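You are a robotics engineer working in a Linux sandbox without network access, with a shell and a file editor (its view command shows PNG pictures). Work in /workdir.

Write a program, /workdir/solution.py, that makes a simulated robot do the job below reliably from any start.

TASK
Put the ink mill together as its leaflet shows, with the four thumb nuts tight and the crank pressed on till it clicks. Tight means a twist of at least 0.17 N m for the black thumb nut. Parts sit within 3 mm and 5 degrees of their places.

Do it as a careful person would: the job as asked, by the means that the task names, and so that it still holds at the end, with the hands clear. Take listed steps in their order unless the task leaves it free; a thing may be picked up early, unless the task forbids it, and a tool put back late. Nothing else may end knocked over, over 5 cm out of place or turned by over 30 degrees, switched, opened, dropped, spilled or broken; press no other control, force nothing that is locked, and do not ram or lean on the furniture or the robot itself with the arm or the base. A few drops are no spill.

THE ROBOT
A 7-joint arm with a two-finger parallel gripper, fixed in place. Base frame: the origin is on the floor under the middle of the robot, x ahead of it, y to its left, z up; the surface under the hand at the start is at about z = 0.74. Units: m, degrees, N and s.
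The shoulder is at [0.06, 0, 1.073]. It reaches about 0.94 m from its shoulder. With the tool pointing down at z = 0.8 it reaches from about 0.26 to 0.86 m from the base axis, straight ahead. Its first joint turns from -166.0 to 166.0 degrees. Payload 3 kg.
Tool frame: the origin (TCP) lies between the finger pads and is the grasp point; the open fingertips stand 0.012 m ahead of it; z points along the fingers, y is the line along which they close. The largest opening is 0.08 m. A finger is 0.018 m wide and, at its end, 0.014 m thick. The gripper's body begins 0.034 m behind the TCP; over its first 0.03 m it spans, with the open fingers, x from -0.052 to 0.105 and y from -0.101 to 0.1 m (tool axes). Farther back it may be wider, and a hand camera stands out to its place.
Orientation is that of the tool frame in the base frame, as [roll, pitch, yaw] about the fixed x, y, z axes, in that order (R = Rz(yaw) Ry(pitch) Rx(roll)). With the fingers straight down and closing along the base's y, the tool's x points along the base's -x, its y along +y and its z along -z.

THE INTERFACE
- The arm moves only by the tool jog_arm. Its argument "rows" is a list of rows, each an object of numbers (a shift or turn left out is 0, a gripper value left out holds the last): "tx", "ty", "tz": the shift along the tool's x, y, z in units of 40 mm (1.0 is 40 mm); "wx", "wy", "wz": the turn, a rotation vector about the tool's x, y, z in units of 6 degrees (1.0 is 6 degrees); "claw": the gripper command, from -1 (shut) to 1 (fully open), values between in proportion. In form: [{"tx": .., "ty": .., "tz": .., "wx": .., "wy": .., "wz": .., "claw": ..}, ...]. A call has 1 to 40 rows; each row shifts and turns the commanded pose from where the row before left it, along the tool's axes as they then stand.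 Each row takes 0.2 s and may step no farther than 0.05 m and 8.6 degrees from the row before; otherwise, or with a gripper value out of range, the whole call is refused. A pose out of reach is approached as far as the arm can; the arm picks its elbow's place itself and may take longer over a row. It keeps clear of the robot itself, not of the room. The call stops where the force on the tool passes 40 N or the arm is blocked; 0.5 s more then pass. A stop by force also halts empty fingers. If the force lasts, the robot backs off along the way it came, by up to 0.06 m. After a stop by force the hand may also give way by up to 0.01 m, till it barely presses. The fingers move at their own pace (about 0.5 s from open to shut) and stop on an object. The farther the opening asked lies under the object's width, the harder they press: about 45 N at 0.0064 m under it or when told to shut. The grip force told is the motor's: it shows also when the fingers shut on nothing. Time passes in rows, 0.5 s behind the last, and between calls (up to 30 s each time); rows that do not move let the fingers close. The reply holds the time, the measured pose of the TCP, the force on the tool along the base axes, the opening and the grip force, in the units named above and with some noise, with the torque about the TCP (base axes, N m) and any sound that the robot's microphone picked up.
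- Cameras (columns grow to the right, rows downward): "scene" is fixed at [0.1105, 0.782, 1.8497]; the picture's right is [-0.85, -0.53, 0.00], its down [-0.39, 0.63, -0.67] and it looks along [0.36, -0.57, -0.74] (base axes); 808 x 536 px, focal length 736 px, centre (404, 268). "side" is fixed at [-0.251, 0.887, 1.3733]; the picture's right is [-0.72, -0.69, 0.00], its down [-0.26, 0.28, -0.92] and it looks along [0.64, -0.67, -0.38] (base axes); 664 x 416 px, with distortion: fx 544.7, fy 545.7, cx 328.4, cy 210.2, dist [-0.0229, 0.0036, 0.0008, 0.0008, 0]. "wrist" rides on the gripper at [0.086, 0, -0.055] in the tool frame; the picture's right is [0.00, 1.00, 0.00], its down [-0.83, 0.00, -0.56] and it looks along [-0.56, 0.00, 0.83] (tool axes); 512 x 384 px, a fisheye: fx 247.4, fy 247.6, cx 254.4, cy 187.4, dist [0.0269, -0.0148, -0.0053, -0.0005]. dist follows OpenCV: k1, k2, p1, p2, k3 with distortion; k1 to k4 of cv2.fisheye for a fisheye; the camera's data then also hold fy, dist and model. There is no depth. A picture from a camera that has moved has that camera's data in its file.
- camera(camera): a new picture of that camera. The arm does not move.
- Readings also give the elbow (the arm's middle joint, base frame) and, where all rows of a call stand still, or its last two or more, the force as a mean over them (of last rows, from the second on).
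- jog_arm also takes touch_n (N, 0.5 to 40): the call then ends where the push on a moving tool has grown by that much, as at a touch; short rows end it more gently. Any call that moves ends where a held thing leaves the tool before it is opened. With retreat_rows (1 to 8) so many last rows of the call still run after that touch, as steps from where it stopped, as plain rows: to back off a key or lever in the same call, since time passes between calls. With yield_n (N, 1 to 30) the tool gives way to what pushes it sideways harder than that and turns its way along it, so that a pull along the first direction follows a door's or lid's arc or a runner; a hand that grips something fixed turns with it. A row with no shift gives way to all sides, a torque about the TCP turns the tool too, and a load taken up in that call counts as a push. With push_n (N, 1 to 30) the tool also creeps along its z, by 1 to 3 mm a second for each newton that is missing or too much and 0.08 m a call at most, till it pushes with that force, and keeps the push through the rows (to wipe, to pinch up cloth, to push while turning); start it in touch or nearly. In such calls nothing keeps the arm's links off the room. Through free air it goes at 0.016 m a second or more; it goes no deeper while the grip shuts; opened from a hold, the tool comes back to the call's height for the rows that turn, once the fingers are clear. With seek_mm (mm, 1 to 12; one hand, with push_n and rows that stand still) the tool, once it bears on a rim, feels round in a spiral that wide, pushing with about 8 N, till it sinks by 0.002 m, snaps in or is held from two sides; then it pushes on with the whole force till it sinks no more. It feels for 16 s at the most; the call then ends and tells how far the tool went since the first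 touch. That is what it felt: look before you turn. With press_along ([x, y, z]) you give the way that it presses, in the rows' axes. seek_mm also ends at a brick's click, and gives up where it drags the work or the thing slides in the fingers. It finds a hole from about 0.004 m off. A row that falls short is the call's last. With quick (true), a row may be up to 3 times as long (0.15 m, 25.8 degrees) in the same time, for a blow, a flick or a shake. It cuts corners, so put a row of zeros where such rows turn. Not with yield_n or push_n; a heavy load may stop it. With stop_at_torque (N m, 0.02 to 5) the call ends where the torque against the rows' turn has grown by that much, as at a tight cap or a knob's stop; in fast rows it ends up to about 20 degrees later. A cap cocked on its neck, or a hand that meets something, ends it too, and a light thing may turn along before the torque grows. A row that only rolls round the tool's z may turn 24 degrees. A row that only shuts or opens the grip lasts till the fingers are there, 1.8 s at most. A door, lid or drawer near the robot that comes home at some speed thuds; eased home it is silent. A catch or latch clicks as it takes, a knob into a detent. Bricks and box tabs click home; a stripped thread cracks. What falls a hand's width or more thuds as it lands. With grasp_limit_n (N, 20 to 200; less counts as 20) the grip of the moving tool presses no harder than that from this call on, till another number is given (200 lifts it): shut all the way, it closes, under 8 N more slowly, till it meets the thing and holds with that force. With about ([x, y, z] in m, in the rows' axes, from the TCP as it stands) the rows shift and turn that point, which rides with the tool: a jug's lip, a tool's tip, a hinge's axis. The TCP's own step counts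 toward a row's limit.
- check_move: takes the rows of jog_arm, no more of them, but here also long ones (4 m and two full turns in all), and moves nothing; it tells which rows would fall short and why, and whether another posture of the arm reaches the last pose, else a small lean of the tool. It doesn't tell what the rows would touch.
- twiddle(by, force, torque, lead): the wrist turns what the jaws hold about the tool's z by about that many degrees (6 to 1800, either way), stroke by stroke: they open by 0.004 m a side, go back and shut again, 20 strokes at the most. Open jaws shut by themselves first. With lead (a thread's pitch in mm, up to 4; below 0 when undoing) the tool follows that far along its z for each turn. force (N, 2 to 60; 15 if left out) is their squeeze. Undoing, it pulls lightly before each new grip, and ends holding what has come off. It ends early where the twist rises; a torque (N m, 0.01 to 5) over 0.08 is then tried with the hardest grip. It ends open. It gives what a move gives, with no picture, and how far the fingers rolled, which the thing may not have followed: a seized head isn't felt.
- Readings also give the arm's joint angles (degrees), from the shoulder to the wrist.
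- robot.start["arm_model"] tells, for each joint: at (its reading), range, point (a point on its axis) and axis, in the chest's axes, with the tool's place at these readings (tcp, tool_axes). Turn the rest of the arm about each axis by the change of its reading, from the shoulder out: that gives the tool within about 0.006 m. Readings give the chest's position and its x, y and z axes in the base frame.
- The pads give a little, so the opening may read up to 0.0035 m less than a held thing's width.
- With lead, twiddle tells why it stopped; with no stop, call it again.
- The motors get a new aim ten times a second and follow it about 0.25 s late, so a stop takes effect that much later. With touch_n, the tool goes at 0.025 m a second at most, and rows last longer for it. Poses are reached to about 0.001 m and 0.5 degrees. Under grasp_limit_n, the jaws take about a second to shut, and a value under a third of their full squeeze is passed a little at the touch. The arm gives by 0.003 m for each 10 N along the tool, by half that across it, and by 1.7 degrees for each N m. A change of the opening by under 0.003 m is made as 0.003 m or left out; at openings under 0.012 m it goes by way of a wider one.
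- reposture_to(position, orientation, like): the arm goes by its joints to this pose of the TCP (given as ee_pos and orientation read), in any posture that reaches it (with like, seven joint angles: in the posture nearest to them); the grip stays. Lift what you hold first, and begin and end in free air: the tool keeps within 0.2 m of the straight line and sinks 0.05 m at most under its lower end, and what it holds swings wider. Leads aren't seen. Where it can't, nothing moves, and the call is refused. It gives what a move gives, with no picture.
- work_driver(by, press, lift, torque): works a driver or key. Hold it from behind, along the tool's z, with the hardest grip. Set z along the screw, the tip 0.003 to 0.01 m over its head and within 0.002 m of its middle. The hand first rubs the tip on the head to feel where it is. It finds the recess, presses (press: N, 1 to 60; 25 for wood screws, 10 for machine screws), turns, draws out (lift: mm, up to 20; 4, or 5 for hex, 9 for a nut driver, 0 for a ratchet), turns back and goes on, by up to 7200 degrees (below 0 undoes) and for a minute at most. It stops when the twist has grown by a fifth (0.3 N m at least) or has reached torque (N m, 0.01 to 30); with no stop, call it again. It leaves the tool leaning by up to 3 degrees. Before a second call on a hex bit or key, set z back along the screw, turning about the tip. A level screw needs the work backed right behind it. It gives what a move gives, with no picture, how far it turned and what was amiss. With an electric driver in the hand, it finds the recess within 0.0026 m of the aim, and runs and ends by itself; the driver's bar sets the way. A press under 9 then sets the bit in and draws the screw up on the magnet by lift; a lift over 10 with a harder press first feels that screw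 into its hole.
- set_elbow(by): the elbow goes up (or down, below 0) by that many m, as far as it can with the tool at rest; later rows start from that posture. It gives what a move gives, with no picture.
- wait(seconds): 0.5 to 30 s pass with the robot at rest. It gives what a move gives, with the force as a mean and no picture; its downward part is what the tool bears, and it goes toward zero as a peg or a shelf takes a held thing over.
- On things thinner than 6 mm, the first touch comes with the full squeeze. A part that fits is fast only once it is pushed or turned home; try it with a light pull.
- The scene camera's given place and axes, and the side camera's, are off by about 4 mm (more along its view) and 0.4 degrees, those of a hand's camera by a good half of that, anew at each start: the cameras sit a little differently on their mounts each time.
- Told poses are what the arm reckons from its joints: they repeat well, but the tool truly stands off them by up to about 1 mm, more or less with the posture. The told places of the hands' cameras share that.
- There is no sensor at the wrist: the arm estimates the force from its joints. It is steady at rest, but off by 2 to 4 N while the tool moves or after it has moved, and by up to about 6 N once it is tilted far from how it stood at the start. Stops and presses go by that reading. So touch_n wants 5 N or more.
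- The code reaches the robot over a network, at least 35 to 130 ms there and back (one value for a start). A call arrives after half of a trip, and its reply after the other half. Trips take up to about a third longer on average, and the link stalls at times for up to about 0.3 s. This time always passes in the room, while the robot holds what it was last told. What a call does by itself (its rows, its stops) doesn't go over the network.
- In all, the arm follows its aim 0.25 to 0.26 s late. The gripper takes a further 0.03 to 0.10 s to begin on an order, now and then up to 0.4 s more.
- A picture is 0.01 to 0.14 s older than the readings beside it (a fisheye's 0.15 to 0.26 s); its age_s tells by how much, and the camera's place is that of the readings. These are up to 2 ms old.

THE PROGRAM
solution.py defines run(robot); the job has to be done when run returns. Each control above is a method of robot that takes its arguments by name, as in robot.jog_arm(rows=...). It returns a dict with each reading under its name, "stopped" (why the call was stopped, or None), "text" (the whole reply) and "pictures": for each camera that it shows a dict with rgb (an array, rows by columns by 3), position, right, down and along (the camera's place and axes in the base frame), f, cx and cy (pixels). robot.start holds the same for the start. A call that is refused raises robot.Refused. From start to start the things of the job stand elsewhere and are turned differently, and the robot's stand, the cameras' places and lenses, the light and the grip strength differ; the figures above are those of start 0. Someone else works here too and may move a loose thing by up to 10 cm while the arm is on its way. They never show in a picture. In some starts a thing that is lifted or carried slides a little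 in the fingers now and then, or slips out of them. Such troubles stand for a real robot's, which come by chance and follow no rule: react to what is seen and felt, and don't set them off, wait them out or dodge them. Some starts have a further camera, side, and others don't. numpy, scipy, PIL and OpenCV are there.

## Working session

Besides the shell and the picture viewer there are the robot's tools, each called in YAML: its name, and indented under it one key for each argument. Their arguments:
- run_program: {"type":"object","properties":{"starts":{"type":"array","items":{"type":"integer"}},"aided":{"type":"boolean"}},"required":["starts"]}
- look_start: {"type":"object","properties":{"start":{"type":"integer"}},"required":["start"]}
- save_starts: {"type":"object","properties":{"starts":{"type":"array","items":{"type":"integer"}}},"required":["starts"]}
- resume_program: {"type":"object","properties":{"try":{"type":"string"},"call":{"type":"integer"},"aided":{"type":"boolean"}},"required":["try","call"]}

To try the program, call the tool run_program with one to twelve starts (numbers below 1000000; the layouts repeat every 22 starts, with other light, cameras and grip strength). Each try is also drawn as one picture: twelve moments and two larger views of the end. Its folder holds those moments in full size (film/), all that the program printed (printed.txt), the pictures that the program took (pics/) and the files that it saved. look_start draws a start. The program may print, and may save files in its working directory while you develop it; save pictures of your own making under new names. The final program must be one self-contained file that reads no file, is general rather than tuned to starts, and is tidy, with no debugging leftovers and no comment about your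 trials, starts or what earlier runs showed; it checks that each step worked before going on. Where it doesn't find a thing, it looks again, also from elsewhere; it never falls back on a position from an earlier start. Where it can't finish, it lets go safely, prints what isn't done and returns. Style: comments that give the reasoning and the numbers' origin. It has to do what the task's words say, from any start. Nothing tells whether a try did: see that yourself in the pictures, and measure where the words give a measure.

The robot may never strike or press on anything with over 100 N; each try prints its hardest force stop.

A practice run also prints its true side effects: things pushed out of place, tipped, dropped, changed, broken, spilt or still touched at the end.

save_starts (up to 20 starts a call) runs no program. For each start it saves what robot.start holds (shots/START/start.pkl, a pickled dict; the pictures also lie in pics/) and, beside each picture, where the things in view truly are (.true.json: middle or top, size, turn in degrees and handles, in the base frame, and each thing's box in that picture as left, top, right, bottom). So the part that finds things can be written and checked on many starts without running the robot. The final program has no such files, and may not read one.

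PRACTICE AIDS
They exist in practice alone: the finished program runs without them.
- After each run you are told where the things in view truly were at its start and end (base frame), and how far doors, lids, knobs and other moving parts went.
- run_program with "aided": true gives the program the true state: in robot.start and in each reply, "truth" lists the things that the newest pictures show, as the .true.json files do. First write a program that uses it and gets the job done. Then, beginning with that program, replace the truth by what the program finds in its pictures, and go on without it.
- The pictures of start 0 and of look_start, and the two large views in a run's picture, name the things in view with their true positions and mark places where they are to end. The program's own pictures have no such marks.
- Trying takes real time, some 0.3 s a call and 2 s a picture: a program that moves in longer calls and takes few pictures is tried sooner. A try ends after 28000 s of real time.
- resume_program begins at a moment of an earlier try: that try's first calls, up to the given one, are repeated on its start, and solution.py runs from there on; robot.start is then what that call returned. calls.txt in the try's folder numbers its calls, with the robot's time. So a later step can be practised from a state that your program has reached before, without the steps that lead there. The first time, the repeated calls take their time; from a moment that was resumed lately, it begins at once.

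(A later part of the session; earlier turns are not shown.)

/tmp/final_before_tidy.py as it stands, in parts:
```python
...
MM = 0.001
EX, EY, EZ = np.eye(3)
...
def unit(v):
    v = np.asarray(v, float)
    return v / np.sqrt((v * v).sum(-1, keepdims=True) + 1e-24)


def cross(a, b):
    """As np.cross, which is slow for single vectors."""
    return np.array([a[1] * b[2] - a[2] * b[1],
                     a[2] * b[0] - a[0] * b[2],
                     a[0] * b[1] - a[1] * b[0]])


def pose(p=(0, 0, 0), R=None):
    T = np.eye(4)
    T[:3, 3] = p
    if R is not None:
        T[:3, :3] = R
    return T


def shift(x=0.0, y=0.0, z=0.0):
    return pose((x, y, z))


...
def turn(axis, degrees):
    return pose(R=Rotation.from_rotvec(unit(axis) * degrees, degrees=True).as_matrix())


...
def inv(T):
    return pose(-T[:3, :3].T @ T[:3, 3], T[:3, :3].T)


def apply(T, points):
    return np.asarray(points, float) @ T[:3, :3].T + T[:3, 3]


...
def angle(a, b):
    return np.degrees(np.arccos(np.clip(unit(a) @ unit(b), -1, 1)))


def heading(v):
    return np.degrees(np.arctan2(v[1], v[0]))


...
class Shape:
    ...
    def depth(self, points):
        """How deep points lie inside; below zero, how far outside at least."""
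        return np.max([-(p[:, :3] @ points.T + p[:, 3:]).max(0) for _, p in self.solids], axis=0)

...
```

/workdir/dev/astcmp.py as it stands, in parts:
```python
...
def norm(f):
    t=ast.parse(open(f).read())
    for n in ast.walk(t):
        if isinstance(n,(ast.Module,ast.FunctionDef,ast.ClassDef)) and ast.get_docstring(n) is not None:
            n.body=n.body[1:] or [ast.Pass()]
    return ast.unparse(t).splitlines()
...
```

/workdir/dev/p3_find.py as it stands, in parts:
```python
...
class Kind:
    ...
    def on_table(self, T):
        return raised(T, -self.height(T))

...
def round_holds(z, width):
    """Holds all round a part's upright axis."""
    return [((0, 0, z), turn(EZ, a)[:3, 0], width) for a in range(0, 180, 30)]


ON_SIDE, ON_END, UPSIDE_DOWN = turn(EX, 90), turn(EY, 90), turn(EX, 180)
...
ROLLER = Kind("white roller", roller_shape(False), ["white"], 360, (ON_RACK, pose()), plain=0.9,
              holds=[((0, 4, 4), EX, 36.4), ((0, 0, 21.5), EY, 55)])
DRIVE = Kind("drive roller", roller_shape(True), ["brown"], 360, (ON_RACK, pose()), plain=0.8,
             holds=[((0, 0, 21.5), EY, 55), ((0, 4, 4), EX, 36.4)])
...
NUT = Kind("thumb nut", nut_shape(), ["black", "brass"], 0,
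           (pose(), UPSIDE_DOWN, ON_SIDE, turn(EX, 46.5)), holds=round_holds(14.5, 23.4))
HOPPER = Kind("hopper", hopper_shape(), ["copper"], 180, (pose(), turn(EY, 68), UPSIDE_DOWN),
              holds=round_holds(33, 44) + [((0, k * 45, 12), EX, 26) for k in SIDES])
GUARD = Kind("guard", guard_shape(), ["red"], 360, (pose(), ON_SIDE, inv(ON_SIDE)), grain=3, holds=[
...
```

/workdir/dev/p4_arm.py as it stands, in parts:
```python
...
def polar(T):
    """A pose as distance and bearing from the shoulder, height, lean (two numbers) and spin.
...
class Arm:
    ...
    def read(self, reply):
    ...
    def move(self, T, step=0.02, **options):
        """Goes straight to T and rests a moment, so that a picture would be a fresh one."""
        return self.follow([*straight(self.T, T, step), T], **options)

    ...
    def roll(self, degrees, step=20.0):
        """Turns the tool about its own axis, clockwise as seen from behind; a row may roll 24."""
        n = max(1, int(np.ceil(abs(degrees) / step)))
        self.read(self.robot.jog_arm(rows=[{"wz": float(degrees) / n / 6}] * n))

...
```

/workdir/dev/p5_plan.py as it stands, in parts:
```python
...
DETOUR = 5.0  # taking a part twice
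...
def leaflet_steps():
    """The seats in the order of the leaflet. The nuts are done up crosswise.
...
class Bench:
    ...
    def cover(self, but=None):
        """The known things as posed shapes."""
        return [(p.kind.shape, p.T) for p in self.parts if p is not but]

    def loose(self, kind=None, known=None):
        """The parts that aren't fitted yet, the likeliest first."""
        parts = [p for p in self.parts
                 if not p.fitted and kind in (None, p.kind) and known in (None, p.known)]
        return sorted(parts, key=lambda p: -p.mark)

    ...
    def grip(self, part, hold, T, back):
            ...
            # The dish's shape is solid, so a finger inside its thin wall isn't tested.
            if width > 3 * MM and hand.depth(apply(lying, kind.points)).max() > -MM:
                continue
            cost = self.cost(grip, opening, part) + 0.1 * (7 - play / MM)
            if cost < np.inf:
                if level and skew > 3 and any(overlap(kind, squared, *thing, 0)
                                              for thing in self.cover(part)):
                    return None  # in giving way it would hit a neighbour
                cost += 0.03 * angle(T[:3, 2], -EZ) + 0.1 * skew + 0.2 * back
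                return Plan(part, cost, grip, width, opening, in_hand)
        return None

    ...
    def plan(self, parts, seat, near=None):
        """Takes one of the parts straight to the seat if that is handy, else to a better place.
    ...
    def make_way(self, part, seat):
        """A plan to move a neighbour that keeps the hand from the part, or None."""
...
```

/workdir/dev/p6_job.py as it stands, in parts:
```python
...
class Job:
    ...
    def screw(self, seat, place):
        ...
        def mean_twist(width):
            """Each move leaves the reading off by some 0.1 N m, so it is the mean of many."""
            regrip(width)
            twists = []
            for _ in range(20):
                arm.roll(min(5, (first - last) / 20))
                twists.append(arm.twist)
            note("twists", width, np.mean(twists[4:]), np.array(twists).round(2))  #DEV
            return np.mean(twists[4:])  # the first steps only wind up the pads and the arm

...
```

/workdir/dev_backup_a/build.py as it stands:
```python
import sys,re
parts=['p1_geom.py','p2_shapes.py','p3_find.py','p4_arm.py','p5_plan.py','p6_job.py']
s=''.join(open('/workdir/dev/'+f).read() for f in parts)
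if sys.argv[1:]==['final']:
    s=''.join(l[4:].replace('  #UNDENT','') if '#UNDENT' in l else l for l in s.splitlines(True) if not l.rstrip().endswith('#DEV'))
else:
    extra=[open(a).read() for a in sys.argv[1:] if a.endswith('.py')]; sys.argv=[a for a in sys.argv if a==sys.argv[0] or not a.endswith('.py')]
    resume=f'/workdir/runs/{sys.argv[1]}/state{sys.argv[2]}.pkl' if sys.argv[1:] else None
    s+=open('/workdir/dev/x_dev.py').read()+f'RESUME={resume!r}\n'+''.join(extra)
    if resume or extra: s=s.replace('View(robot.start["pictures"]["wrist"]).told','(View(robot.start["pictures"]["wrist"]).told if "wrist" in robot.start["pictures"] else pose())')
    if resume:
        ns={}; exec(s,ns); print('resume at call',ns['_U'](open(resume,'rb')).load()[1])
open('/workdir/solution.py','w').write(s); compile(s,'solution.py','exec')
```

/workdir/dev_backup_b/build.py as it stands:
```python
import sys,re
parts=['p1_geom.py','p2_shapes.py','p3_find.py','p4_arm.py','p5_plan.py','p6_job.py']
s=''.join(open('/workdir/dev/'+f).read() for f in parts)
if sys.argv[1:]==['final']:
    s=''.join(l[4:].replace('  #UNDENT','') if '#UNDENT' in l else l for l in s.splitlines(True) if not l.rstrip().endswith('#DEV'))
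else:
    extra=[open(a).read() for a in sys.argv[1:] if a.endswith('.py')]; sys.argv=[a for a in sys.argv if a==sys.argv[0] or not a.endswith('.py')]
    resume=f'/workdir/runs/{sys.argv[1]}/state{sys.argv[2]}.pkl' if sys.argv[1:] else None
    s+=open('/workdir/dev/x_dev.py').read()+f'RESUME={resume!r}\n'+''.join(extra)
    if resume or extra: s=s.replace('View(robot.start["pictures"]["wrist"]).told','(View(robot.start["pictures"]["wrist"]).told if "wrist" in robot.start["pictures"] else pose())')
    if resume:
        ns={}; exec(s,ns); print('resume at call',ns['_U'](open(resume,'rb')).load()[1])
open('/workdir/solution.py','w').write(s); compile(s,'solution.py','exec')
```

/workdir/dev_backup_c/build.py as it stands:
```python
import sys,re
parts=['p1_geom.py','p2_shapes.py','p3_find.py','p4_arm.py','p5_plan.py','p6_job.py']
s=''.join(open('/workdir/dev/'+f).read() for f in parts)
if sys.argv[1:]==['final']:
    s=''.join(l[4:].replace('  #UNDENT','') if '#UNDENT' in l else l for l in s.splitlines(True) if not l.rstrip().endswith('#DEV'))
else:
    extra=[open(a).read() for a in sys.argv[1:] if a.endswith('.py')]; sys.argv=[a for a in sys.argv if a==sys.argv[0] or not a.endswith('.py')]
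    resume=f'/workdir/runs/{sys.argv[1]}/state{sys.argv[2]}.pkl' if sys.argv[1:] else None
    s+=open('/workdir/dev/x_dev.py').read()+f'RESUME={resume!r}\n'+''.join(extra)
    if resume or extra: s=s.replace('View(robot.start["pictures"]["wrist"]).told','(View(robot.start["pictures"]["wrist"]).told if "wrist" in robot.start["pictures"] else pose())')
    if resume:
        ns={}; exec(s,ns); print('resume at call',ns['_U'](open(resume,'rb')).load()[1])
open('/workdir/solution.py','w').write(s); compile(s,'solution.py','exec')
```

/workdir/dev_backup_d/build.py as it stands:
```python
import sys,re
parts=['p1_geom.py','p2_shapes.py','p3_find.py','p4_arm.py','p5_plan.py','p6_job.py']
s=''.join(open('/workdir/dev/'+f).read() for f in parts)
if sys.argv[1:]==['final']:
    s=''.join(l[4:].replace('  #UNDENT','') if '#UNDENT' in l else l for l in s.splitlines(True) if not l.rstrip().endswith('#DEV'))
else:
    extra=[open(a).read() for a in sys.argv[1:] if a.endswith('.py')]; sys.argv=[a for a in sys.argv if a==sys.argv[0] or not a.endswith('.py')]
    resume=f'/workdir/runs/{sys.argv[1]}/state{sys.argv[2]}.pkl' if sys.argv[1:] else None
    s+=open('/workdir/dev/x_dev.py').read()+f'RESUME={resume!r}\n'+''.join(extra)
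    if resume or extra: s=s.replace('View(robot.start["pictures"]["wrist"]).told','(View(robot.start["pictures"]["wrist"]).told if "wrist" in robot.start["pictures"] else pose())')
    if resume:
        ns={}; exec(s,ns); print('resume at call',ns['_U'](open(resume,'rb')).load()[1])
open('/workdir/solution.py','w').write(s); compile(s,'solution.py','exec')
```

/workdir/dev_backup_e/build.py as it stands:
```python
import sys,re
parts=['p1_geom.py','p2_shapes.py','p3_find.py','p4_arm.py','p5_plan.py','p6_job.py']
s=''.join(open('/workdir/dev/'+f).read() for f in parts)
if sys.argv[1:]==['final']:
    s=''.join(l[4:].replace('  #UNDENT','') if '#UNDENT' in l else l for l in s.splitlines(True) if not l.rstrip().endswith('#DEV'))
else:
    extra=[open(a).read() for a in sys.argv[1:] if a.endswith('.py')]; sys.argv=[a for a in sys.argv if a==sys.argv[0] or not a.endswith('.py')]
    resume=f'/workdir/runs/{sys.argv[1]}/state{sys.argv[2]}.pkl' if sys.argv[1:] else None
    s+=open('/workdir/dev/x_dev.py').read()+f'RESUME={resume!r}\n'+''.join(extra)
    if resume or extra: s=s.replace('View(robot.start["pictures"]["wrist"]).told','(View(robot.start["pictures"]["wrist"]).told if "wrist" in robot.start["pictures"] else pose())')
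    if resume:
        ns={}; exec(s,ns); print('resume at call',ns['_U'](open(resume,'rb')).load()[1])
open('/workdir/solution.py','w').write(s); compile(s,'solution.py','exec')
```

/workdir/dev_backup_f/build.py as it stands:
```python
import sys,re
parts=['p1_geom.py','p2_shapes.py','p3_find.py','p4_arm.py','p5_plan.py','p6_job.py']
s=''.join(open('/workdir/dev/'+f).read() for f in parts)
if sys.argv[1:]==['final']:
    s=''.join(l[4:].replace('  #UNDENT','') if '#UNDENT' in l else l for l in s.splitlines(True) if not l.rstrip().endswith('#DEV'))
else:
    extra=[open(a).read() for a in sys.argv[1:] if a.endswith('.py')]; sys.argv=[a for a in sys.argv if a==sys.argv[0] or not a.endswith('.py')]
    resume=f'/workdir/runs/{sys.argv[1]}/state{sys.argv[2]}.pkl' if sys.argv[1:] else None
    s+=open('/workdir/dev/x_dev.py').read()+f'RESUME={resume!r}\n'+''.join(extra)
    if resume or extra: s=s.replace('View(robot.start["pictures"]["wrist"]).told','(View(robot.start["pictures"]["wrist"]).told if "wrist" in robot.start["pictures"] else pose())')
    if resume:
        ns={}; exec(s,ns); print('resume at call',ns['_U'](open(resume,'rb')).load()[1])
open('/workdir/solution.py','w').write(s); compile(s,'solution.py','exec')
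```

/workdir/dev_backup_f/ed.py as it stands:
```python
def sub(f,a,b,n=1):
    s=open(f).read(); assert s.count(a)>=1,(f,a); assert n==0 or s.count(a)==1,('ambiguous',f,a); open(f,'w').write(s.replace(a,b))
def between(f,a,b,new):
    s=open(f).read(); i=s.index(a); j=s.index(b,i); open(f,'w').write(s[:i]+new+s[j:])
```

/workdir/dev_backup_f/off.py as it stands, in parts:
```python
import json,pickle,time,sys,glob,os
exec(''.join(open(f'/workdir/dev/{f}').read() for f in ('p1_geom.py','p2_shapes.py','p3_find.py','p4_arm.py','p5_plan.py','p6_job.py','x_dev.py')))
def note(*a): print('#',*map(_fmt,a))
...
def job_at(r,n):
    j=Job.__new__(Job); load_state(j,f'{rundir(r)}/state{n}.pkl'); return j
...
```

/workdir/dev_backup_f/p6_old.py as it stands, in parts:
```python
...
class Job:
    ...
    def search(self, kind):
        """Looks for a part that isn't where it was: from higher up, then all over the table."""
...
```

```bash
cd /workdir/dev && python - <<'E'
from ed import *
sub('p3_find.py','''           (pose(), UPSIDE_DOWN, ON_SIDE, turn(EX, 46.5)), holds=round_holds(14.5, 23.4))
''','''           (pose(), UPSIDE_DOWN, ON_SIDE, turn(EX, 46.5)),
           holds=[*round_holds(14.5, 23.4), ((0, 0, 8), EZ, 16)])
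''')
sub('p5_plan.py','''                cost += 0.03 * angle(T[:3, 2], -EZ) + 0.1 * skew + 0.2 * back
''','''                cost += 0.03 * angle(T[:3, 2], -EZ) + 0.1 * skew + 0.2 * back
                cost += DETOUR * (kind is NUT and skew > 12)  # its low head would be squeezed out
''')
E
cat > mc.py <<'E'
exec(open('off.py').read())
import sys
seed=int(sys.argv[1]); N=int(sys.argv[2]); steps=[int(a) for a in sys.argv[3].split(',')]
rng=np.random.default_rng(seed); runs=sorted(glob.glob('/workdir/runs/0[23][90]_*'))
runs=[r.split('/')[-1] for r in runs if r.split('/')[-1][:3] in('029','030') and 'start85' not in r]
out=[]
for n in steps:
    seat=leaflet_steps()[n]; kind=seat.kind; bad=0; t0=time.time()
    for it in range(N):
        r=rng.choice(runs); j=job_at(r,n); b=j.bench
        if not b.loose(kind): continue
        part=b.loose(kind)[0]; start=part.T[:3,3].copy(); cover=b.cover(part)
        def hit(T):
            P=apply(T,kind.points)
            return any(sh.depth(apply(inv(S),P)).max()>0 for sh,S in cover if np.linalg.norm(apply(S,sh.middle)-P.mean(0))<sh.radius+kind.radius+0.01)
        while True:
            k=rng.integers(len(kind.rests)) if rng.random()<0.6 else 0
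            u=rng.random()**2; at=start*(1-u)+b.frame.T[:3,3]*u+rng.normal(size=3)*0.03
            T=kind.on_table(shift(at[0],at[1])@turn(EZ,rng.uniform(0,360))@kind.rests[k])
            if not hit(T): break
        if kind is NUT and k==2 or kind in (ROLLER,DRIVE):
            d=unit(cross(EZ,T[:3,2 if kind is NUT else 1]))*0.002
            for _ in range(int(rng.exponential(60))):
                if hit(pose(d)@T): break
                T=pose(d)@T
        part.T=T; part.surveyed=True
        p=b.plan([part],seat) or b.make_way(part,seat)
        if not p or p.cost>25:
            bad+=1; print(n,kind.name,r,'rest',k,apply(inv(b.frame.T),apply(T,kind.middle))[:2].round(3),'yaw %.0f'%heading((inv(b.frame.T)@T@inv(kind.rests[k]))[:3,0]),'far %.3f'%polar(T)[0],p and round(p.cost,1),flush=True)
            out.append((r,n,T))
    print('##',n,kind.name,bad,'/',N,'%.0fs'%(time.time()-t0),flush=True)
    pickle.dump(out,open(f'/tmp/mc{seed}.pkl','wb'))
E
export OMP_NUM_THREADS=1 OPENBLAS_NUM_THREADS=1; (timeout 560 python mc.py 1 60 14,16,18 > /tmp/a.txt 2>&1 &) ; timeout 560 python mc.py 2 60 4,11,17,0,8 2>&1 | tail -34; sleep 20; cat /tmp/a.txt
```

```text
4 bearing block 030_start79 rest 3 [ 0.1  -0.03] yaw 149 far 0.720 26.4
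## 4 bearing block 1 / 60 543s
14 thumb nut 030_start79 rest 1 [0.15 0.01] yaw -133 far 0.764 29.7
14 thumb nut 030_start79 rest 2 [0.17 0.04] yaw 24 far 0.778 None
14 thumb nut 029_start74 rest 2 [-0.12  0.63] yaw 94 far 0.634 143.8
## 14 thumb nut 3 / 60 415s
16 hopper 030_start88 rest 0 [0.24 0.25] yaw -75 far 0.878 None
16 hopper 029_start70 rest 2 [0.23 0.26] yaw 169 far 0.845 29.0
Still running in the background as job /tmp/bash_jobs.1000/717434af2da1 (pid 13007).
```

```bash
cd /workdir/dev && pkill -f mc.py; cat /tmp/a.txt | tail -4; python build.py 030_start85 15
```

```text
14 thumb nut 029_start74 rest 2 [-0.12  0.63] yaw 94 far 0.634 143.8
## 14 thumb nut 3 / 60 415s
16 hopper 030_start88 rest 0 [0.24 0.25] yaw -75 far 0.878 None
16 hopper 029_start70 rest 2 [0.23 0.26] yaw 169 far 0.845 29.0
resume at call 568
```

resume_program:
  try: "030_start85"
  call: 568

```text
start 85: the program ran to its end; ended at 1516 s after 299 calls; force stops 0; side effects: none; picture: runs/031_start85/film.png
truly, at the start (base frame, m): blue catch dish middle [0.382, 0.352, 0.748], turned -115.0 degrees; brass bearing block middle [0.527, 0.275, 0.751], turned -3.0 degrees; brass bearing block middle [0.51, 0.316, 0.751], turned -24.0 degrees; brass bearing block middle [0.302, 0.549, 0.751], turned 53.0 degrees; brass bearing block middle [0.344, 0.568, 0.751], turned -83.0 degrees; brass bearing block middle [0.299, 0.467, 0.751], turned -41.0 degrees; brass bearing block middle [0.327, 0.722, 0.751], turned -115.0 degrees; white roller middle [0.714, 0.3, 0.764], turned -127.0 degrees; white roller middle [0.79, 0.398, 0.764], turned -127.0 degrees; grey drive roller middle [0.756, 0.342, 0.764], turned 52.0 degrees; cap bar middle [0.395, 0.592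, 0.751], turned 42.0 degrees; cap bar middle [0.246, 0.682, 0.751], turned -121.0 degrees; copper hopper middle [0.474, 0.707, 0.758], turned 114.0 degrees; red gear guard middle [0.799, 0.172, 0.777], turned -39.0 degrees; black thumb nut middle [0.378, 0.455, 0.748], turned 166.0 degrees; black thumb nut middle [0.351, 0.807, 0.748], turned -1.0 degrees
truly, at the end (base frame, m): blue catch dish middle [0.529, 0.431, 0.76], turned 135.0 degrees; brass bearing block middle [0.621, 0.446, 0.797], turned -45.0 degrees; brass bearing block middle [0.492, 0.47, 0.797], turned -45.0 degrees; brass bearing block middle [0.568, 0.393, 0.797], turned -45.0 degrees; brass bearing block middle [0.594, 0.419, 0.797], turned -45.0 degrees; brass bearing block middle [0.544, 0.522, 0.797], turned -45.0 degrees; brass bearing block middle [0.518, 0.496, 0.797], turned 135.0 degrees; white roller middle [0.577, 0.49, 0.802], turned -135.0 degrees; white roller middle [0.525, 0.437, 0.802], turned -135.0 degrees; grey drive roller middle [0.555, 0.457, 0.802], turned -135.0 degrees; cap bar middle [0.518, 0.496, 0.819], turned 135.0 degrees; cap bar middle [0.596, 0.42, 0.819], turned 135.0 degrees; copper hopper middle [0.57, 0.471, 0.839], turned 135.0 degrees; red gear guard middle [0.501, 0.513, 0.79], turned -45.0 degrees; black thumb nut middle [0.565, 0.542, 0.829], turned -155.0 degrees; black thumb nut middle [0.641, 0.466, 0.829], turned -145.0 degrees
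```

```bash
cd /workdir/dev && sed -n '1,/======== step 16/p' ../runs/031_start85/log.txt | grep '^#' | grep -v picture | cut -c1-150 | head -44; python rep.py 030 11 | grep -A14 -E "start83" | cut -c1-150;  python rep.py 030 4 | grep -A16 -E "start80" | cut -c1-150
```

```text
# ======== step 15 call 568 cpu 0.778
# survey 26.4 0
# close look thumb nut 0.683 [-0.0 0.0 1.1 | -0.0 0.9 0.0]
# take 25.3 False 0.016 0.038 [0.838 50.3 0.768 18.3 -18.3 -21.5] skew 25.8 [0 8 17.9]
# gripped 0.0105 [-1.8 1.4 -1.9 | -0.5 -0.0 0.0]
# TROUBLE the fingers don't get hold of it
# close look thumb nut 0.0453 [-1.4 0.0 1.9 | 0.0 3.5 0.0]
# MISS it isn't where it was
# gone thumb nut 0.392 (0.646) [0.113 -0.0671 0.0118]
# found thumb nut 0.863 [0.133 0.137 0.0115] 90
# found thumb nut 0.29 [0.118 -0.0714 0.0118] 90
# identify ((0.733 90) (0.429 90) (0.737 90))
# studied thumb nut 0.737 90 [4.38e-15 1 -9.95e-12]
# TROUBLE it isn't where it was
# survey 19.1 0
# close look thumb nut 0.7 [-1.1 0.0 -0.3 | -0.0 -0.6 -0.0]
# take 19.3 False 0.016 0.034 [0.809 52.3 0.759 -6.05 -8.9 -12.6] skew 12 [0 8 7]
# gripped 0.016 [-1.0 0.2 -0.2 | -0.1 0.2 -0.2]
# or slid 0.77 0.844 [4.1 0.6 -3.0 | 0.3 1.3 0.8] 
# in hand 0.016 0.77 [0.7 0.7 -0.9 | 0.0 0.0 0.2]
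# or slid 0.839 0.851 [0.1 -0.0 -0.2 | 0.1 6.2 0.0] 
# in hand 0.016 0.839 [0.6 0.1 -0.3 | 0.1 0.0 0.0]
# identify ((0.861 89.8) (0.547 89.8) (0.895 90))
# studied thumb nut 0.895 90 [1.71e-14 1 2.85e-11]
# survey 8.6 0
# close look thumb nut 0.873 [-0.2 -0.0 1.2 | 0.0 1.0 -0.0]
# take 8.65 False 0.0234 0.037 [0.719 59.9 0.757 28.1 -10.6 69.2] skew 1.3e-15 [-11.1 0 12.4]
# gripped 0.0222 [-0.1 0.3 0.6 | 0.2 0.0 0.0]
# in hand 0.0226 0.918 [-0.8 -0.1 0.9 | 0.0 -0.0 -0.0]
# in hand 0.0222 0.895 [0.9 -0.1 -0.6 | -0.0 -0.0 -0.0]
# identify ((0.866 0.137) (0.896 0.137) (0.87 0))
# studied thumb nut 0.896 0.137 [-0.0024 6.93e-05 1]
# close look thumb nut 0.979 [-1.0 -0.1 -0.0 | 0.0 -0.0 -0.2]
# take 0.355 True 0.0234 0.037 [0.682 63 0.754 0 -0 156] skew 0.00397 [0.0348 7.19e-12 14.5]
# gripped 0.0226 [-0.2 -0.1 0.5 | -0.1 0.2 0.3]
# in hand 0.0226 0.93 [0.0 -0.1 0.2 | 0.0 0.1 0.0]
# or slid 0.828 0.822 [-0.5 0.1 0.6 | 0.2 -1.6 0.0] 
# in hand 0.0226 0.828 [0.4 0.1 -0.1 | 0.0 -0.1 -0.0]
# frame 0.695 [-0.5 0.3 -0.4 | 0.1 0.1 -0.3]
# felt 6.72 [0.9 -0.5 -6.7 | -0.1 0.1 -0.3] [-0.7 -0.3 -4]
# twists 0.0294 0.148 [-0.01 0.11 0.18 0.12 0.06 0.22 0.16 0.08 0.13 0.09 0.09 0.16 0.12 0.22 0.22 0.28 0.03 0.13 0.22 0.17]
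# twists 0 0.181 [0.22 0.19 0.06 0.07 0.12 0.14 0.25 0.18 0.18 0.16 0.14 0.06 0.14 0.18 0.07 0.15 0.21 0.3 0.34 0.3]
# twists 0.0294 0.183 [0.34 0.13 0.13 0.02 0.16 0.31 0.21 0.28 0.26 0.11 0.44 0.14 0.08 0.27 0.06 0.17 0.1 0.11 0.12 0.11]
# twists 0 0.385 [0.38 0.47 0.58 0.48 0.41 0.53 0.29 0.19 0.37 0.44 0.49 0.41 0.52 0.22 0.26 0.11 0.46 0.56 0.5 0.41]
== 030_start83 step 18 calls 791 t 1214.5  cal0.723 12:0.22 13:0.18 14:0.16 14:0.22 15:0.19 
   11/215 take 2.64 True 0.014 0.031 [0.831 65 0.759 -0.628 -12.8 -41.1] skew 8 [-38.9 0 26.4]
   11/232 seated 0.586 12.1 (0.889 1) [-0.6 -1.2 12.1 | 2.1 -1.4 -1.5] PROUD
   11/236 seated 0.502 11.1 (0.947 0.99) [-0.5 -2.1 11.1 | -0.7 -4.5 -0.2] PROUD
   11/241 TROUBLE it doesn't go in
   11/243 or slid 0.548 0.762 [2.1 0.4 -0.5 | -0.3 -3.3 1.6] SLID
   11/255 seated 0.782 2.3 (0.851 0.945) [-2.0 -0.1 2.3 | 0.2 0.3 -0.4] PROUD
   12/268 or slid 0.749 0.913 [-0.4 -0.0 0.5 | 0.1 -2.0 0.0] SLID
   15/630 or slid 0.669 0.794 [-0.5 0.1 0.9 | 0.0 -2.1 -0.0] SLID
   17/760 take 6.36 True 0.0158 0.047 [0.886 12.4 0.815 -10.3 -31.7 53.6] skew 32 [13 0 73.9]
   17/765 or slid 0.187 0.828 [-0.1 -0.3 7.8 | 1.7 1.8 0.2] SLID
== 030_start84 step 18 calls 756 t 1247.2  cal0.683 12:0.26 13:0.28 14:0.31 15:0.28 
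   14/470 in hand 0.0231 0.515 [0.5 0.0 0.0 | -0.0 -0.0 0.0]
   15/569 take 2.38 True 0.0234 0.034 [0.263 6.26 0.762 -6.44 14.6 -66.3] skew 16 [-1.18e-09 -2.78e-14 22.5]
   15/574 in hand 0.0238 0.526 [0.4 0.0 -0.1 | -0.1 -0.0 0.0]
== 030_start80 step 18 calls 910 t 1485.6  cal0.678 12:0.24 13:0.28 14:0.27 15:0.18 
   4/89 take 3.15 True 0.0148 0.032 [0.394 63.7 0.76 -2.4 21.3 27.3] skew 8 [-5.13 -2.78e-14 19.7]
   4/96 or slid 0.6 0.902 [1.9 -0.1 -0.8 | 0.2 -4.7 0.2] SLID
   4/96 TROUBLE it has slid in the fingers
   4/105 studied bearing block 0.776 0.481 [-0.00697 -0.00467 1]
   5/127 studied bearing block 0.848 0 [-1.47e-11 6.83e-11 1]
   5/129 found thumb nut 0.961 [-0.133 0.303 -0.000222] 0
   5/129 found cap bar 0.944 [-0.00979 0.222 -0.000144] 0
   6/154 found thumb nut 0.956 [-0.126 0.374 -0.000258] 0
   6/154 found hopper 0.673 [0.114 0.353 0.000741] 0
   6/154 found bearing block 0.626 [0.148 0.282 9.38e-05] 0
   6/154 found drive roller 0.558 [0.0512 -0.214 0.0238] 0
   6/154 found drive roller 0.388 [-0.0254 0.65 0.018] 0
   6/158 studied bearing block 0.692 0 [-8.69e-12 8.89e-12 1]
   6/168 take 4.07 True 0.0148 0.036 [0.858 62.2 0.764 2.78 -25.3 149] skew 16 [-5.13 0 24.2]
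   ... 27
== 030_start81 step 18 calls 968 t 1438.7  cal0.778 12:0.24 13:0.34 14:0.30 15:0.04 15:0.35 
```

```bash
cd /workdir/dev && python - <<'E'
import glob,re,numpy as np
R=[]
for f in sorted(glob.glob('/workdir/runs/02[0269]_*/log.txt')+glob.glob('/workdir/runs/030*/log.txt')):
    L=open(f).read().splitlines(); g=0; idle=None; n=0
    for l in L:
        if l.startswith('# ======== step'): n=0
        m=re.search(r' g=([\d.]+)',l)
        if m: g=float(m[1])
        if l.startswith('# twists'):
            w=float(l.split()[2]); a=np.array([float(x) for x in l.split('[')[1].strip('] ').split()])
            if w>0: idle=a
            else: R.append((g,a[10:].mean()-idle[4:].mean(),a[-4:].mean()-idle[4:].mean(),n)); n+=1
R=np.array(R); print(len(R))
for lo,hi in ((25,30.5),(30.5,33),(33,36),(36,39),(39,50)):
    s=R[(R[:,0]>=lo)&(R[:,0]<hi)]
    if len(s): print(lo,hi,len(s),'grip %.1f'%s[:,0].mean(),'late mean %.3f median %.3f sd %.3f'%(s[:,1].mean(),np.median(s[:,1]),s[:,1].std()),' last4 %.3f'%np.median(s[:,2]))
print(R[:,0].min(),R[:,0].max())
E
```

```text
307
25 30.5 42 grip 29.6 late mean 0.191 median 0.190 sd 0.062  last4 0.211
30.5 33 37 grip 31.8 late mean 0.184 median 0.200 sd 0.072  last4 0.189
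33 36 74 grip 34.7 late mean 0.187 median 0.209 sd 0.082  last4 0.196
36 39 83 grip 37.4 late mean 0.219 median 0.212 sd 0.070  last4 0.209
39 50 70 grip 41.5 late mean 0.233 median 0.246 sd 0.094  last4 0.239
21.0 44.9
```

```bash
cd /workdir/dev && python - <<'E'
import glob,re,numpy as np
for f in sorted(glob.glob('/workdir/runs/02[0269]_*/log.txt')+glob.glob('/workdir/runs/030*/log.txt')):
    L=open(f).read().splitlines(); g=0; gs=[]
    for i,l in enumerate(L):
        m=re.search(r' g=([\d.]+)',l)
        if m: g=float(m[1])
        if l.startswith('# twists 0 '):
            gs.append(g)
            if g<28: print(f,i,g,l[:140]); print('\n'.join(re.sub(r' p=.* w=',' w=',x)[:110] for x in L[i-23:i:4]))
E
```

```text
/workdir/runs/020_start40/log.txt 1132 21.0 # twists 0 0.283 [0.5 0.67 0.6 0.44 0.49 0.32 0.58 0.5 0.27 0.34 0.53 0.19 0.42 0.57 0.23 -0.08 0.04 0.02 0.06 0.04]
794 jog_arm ((rows 6)) t=1290.3 w=0.0294 g=0.0 e=0.10 q=[-56, 32, 38, 122, -33, 37, -148] 
798 jog_arm ((rows 1)) t=1294.0 w=0.0237 g=29.2 e=0.09 q=[-55, 31, 37, 122, -30, 36, -140] 
802 jog_arm ((rows 1)) t=1297.5 w=0.023 g=29.4 e=0.08 q=[-51, 30, 33, 123, -27, 36, -121] 
806 jog_arm ((rows 1)) t=1300.9 w=0.0214 g=30.1 e=0.07 q=[-47, 28, 30, 124, -23, 34, -104] 
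810 jog_arm ((rows 1)) t=1304.5 w=0.0179 g=29.3 e=0.06 q=[-44, 28, 28, 124, -21, 33, -85] 
814 jog_arm ((rows 1)) t=1308.1 w=0.0 g=20.9 e=0.05 q=[-39, 27, 23, 124, -18, 32, -66] stops so far: 1, the ha
```

```bash
cd /workdir/dev && python - <<'E'
import glob,re,numpy as np
R=[]
for f in sorted(glob.glob('/workdir/runs/02[0269]_*/log.txt')+glob.glob('/workdir/runs/030*/log.txt')):
    L=open(f).read().splitlines()
    for i,l in enumerate(L):
        if l.startswith('# twists 0 '):
            P=np.array([eval(re.search(r' p=(\[.*?\])',x)[1]) for x in L[i-21:i] if ' p=' in x]); W=[float(re.search(r' w=([\d.]+)',x)[1]) for x in L[i-21:i] if ' p=' in x]
            d=(P-P[0])*1e3; R.append((np.hypot(*d[:,:2].T).max(),d[-1,2],min(W)*1e3,f.split('/')[3],i,l.split()[3]))
a=np.array([r[:3] for r in R]); print(np.percentile(a,[5,50,90,99],axis=0).round(2))
for r in sorted(R,key=lambda r:r[2])[:10]: print(np.round(r[:3],1),*r[3:])
E
```

```text
[[ 0.41 -0.4  22.6 ]
 [ 1.1  -0.1  22.7 ]
 [ 1.83  0.2  22.9 ]
 [ 2.47  0.7  23.2 ]]
[22.3  0.   0. ] 020_start40 1132 0.283
[ 0.4 -0.2 22.6] 020_start30 1193 0.117
[ 1.4 -0.2 22.6] 022_start21 1218 0.0848
[ 1.3 -0.3 22.6] 022_start44 550 0.21
[ 0.5 -0.1 22.6] 022_start44 673 0.251
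[ 0.4 -0.1 22.6] 022_start44 806 0.213
[ 1.5 -0.1 22.6] 022_start44 986 0.23
[ 0.2 -0.3 22.6] 022_start47 674 0.208
[ 0.6 -0.7 22.6] 022_start53 1099 0.21
[ 0.4 -0.2 22.6] 022_start53 1199 0.177
```

```bash
cd /workdir/dev && sed -n 1108,1142p ../runs/020_start40/log.txt | cut -c1-210 | awk 'NR%2==1 || /#/' ; grep -n "======== step" ../runs/020_start40/log.txt | tail -6
```

```text
# twists 0.0294 0.0371 [0.16 0.06 0.13 0.09 -0.09 -0.04 -0.05 -0.11 0.01 0.06 0.07 0.08 0.12 0.06 -0.01 0.12 0.16 0.07 0.09 0.05]
794 jog_arm ((rows 6)) t=1290.3 p=[0.6017, -0.1652, 0.8348] F=[-2.3, 0.4, 0.1] M=[-0.03, -0.37, -0.04] w=0.0294 g=0.0 e=0.10 q=[-56, 32, 38, 122, -33, 37, -148] 
796 jog_arm ((rows 1)) t=1292.4 p=[0.6014, -0.1657, 0.8335] F=[-0.4, -3.2, 0.5] M=[-0.02, 0.06, 0.12] w=0.023 g=29.7 e=0.10 q=[-56, 32, 38, 122, -32, 37, -148] mean force: [-1.15, -2.57, 0.65]
798 jog_arm ((rows 1)) t=1294.0 p=[0.6002, -0.1646, 0.8332] F=[-6.1, 1.4, 1.1] M=[0.48, -0.23, 0.67] w=0.0237 g=29.2 e=0.09 q=[-55, 31, 37, 122, -30, 36, -140] 
800 jog_arm ((rows 1)) t=1295.6 p=[0.5978, -0.1621, 0.8325] F=[-11.5, 6.5, 1.0] M=[0.38, -0.13, 0.44] w=0.0237 g=29.8 e=0.09 q=[-53, 30, 35, 123, -29, 36, -131] 
802 jog_arm ((rows 1)) t=1297.5 p=[0.5971, -0.1592, 0.8323] F=[-16.8, 12.5, 3.1] M=[0.39, -0.13, 0.31] w=0.023 g=29.4 e=0.08 q=[-51, 30, 33, 123, -27, 36, -121] 
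804 jog_arm ((rows 1)) t=1299.2 p=[0.5976, -0.157, 0.8322] F=[-17.4, 16.1, 3.1] M=[0.67, -0.45, 0.49] w=0.0227 g=30.2 e=0.08 q=[-49, 29, 32, 123, -25, 35, -114] 
806 jog_arm ((rows 1)) t=1300.9 p=[0.5989, -0.1545, 0.8324] F=[-13.6, 22.0, 5.0] M=[0.25, -0.39, 0.33] w=0.0214 g=30.1 e=0.07 q=[-47, 28, 30, 124, -23, 34, -104] 
808 jog_arm ((rows 1)) t=1302.8 p=[0.6007, -0.152, 0.8323] F=[-6.2, 24.2, 1.3] M=[0.19, -0.37, 0.18] w=0.0198 g=30.4 e=0.07 q=[-46, 28, 29, 124, -23, 34, -94] 
810 jog_arm ((rows 1)) t=1304.5 p=[0.603, -0.1502, 0.8321] F=[-2.3, 28.9, 0.0] M=[0.38, -0.45, 0.56] w=0.0179 g=29.3 e=0.06 q=[-44, 28, 28, 124, -21, 33, -85] 
812 jog_arm ((rows 1)) t=1306.2 p=[0.6075, -0.1473, 0.833] F=[12.2, 32.0, -2.1] M=[-0.09, -0.5, -0.08] w=0.0096 g=29.6 e=0.06 q=[-41, 28, 25, 123, -20, 33, -75] 
814 jog_arm ((rows 1)) t=1308.1 p=[0.6081, -0.146, 0.833] F=[-0.3, 1.1, -0.8] M=[0.14, -0.18, 0.02] w=0.0 g=20.9 e=0.05 q=[-39, 27, 23, 124, -18, 32, -66] stops so far: 1, the hardest at 41 N
816 jog_arm ((rows 1)) t=1309.8 p=[0.6092, -0.1448, 0.8335] F=[0.8, 1.4, -0.1] M=[0.08, -0.25, 0.04] w=0.0 g=21.0 e=0.05 q=[-37, 27, 22, 123, -17, 32, -58] stops so far: 1, the hardest at 41 N
# twists 0 0.283 [0.5 0.67 0.6 0.44 0.49 0.32 0.58 0.5 0.27 0.34 0.53 0.19 0.42 0.57 0.23 -0.08 0.04 0.02 0.06 0.04]
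817 jog_arm ((rows 1)) t=1311.5 p=[0.6052, -0.1382, 0.833] F=[-14.2, 14.3, 3.5] M=[0.15, -0.06, 0.03] w=0.0259 g=0.1 e=0.05 q=[-37, 27, 22, 124, -16, 32, -58] mean force: [-12.17, 12.27, 2.64] / stops so far: 1
819 camera
# frame 0.488 [0.5 0.5 -0.1 | 0.0 0.0 -0.0]
# seated 0.832 1.2 (0.977 1) [-0.9 -1.1 1.2 | 0.0 -0.3 0.0] 
# picture s819in
# ======== step 16 call 819 cpu 111
821 camera
640:# ======== step 13 call 389 cpu 87.2
765:# ======== step 14 call 496 cpu 93.7
890:# ======== step 15 call 603 cpu 99.4
1140:# ======== step 16 call 819 cpu 111
1168:# ======== step 17 call 833 cpu 114
1209:# ======== step 18 call 855 cpu 126
```

```bash
cd /workdir/dev && python - <<'E'
from ed import *
sub('p6_job.py','''            twists = []
            for _ in range(20):
                arm.roll(min(5, (first - last) / 20))
                twists.append(arm.twist)
''','''            twists, centre = [], arm.T[:3, 3]
            for _ in range(20):
                arm.roll(min(5, (first - last) / 20))
                twists.append(arm.twist)
                # If one pad slips and the other rolls on the nut, the hand is drawn off it.
                if np.linalg.norm(arm.T[:3, 3] - centre) > 3 * MM:
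                    arm.move(pose(centre, arm.T[:3, :3]))
''')
E
python build.py
```

```text
(no output)
```

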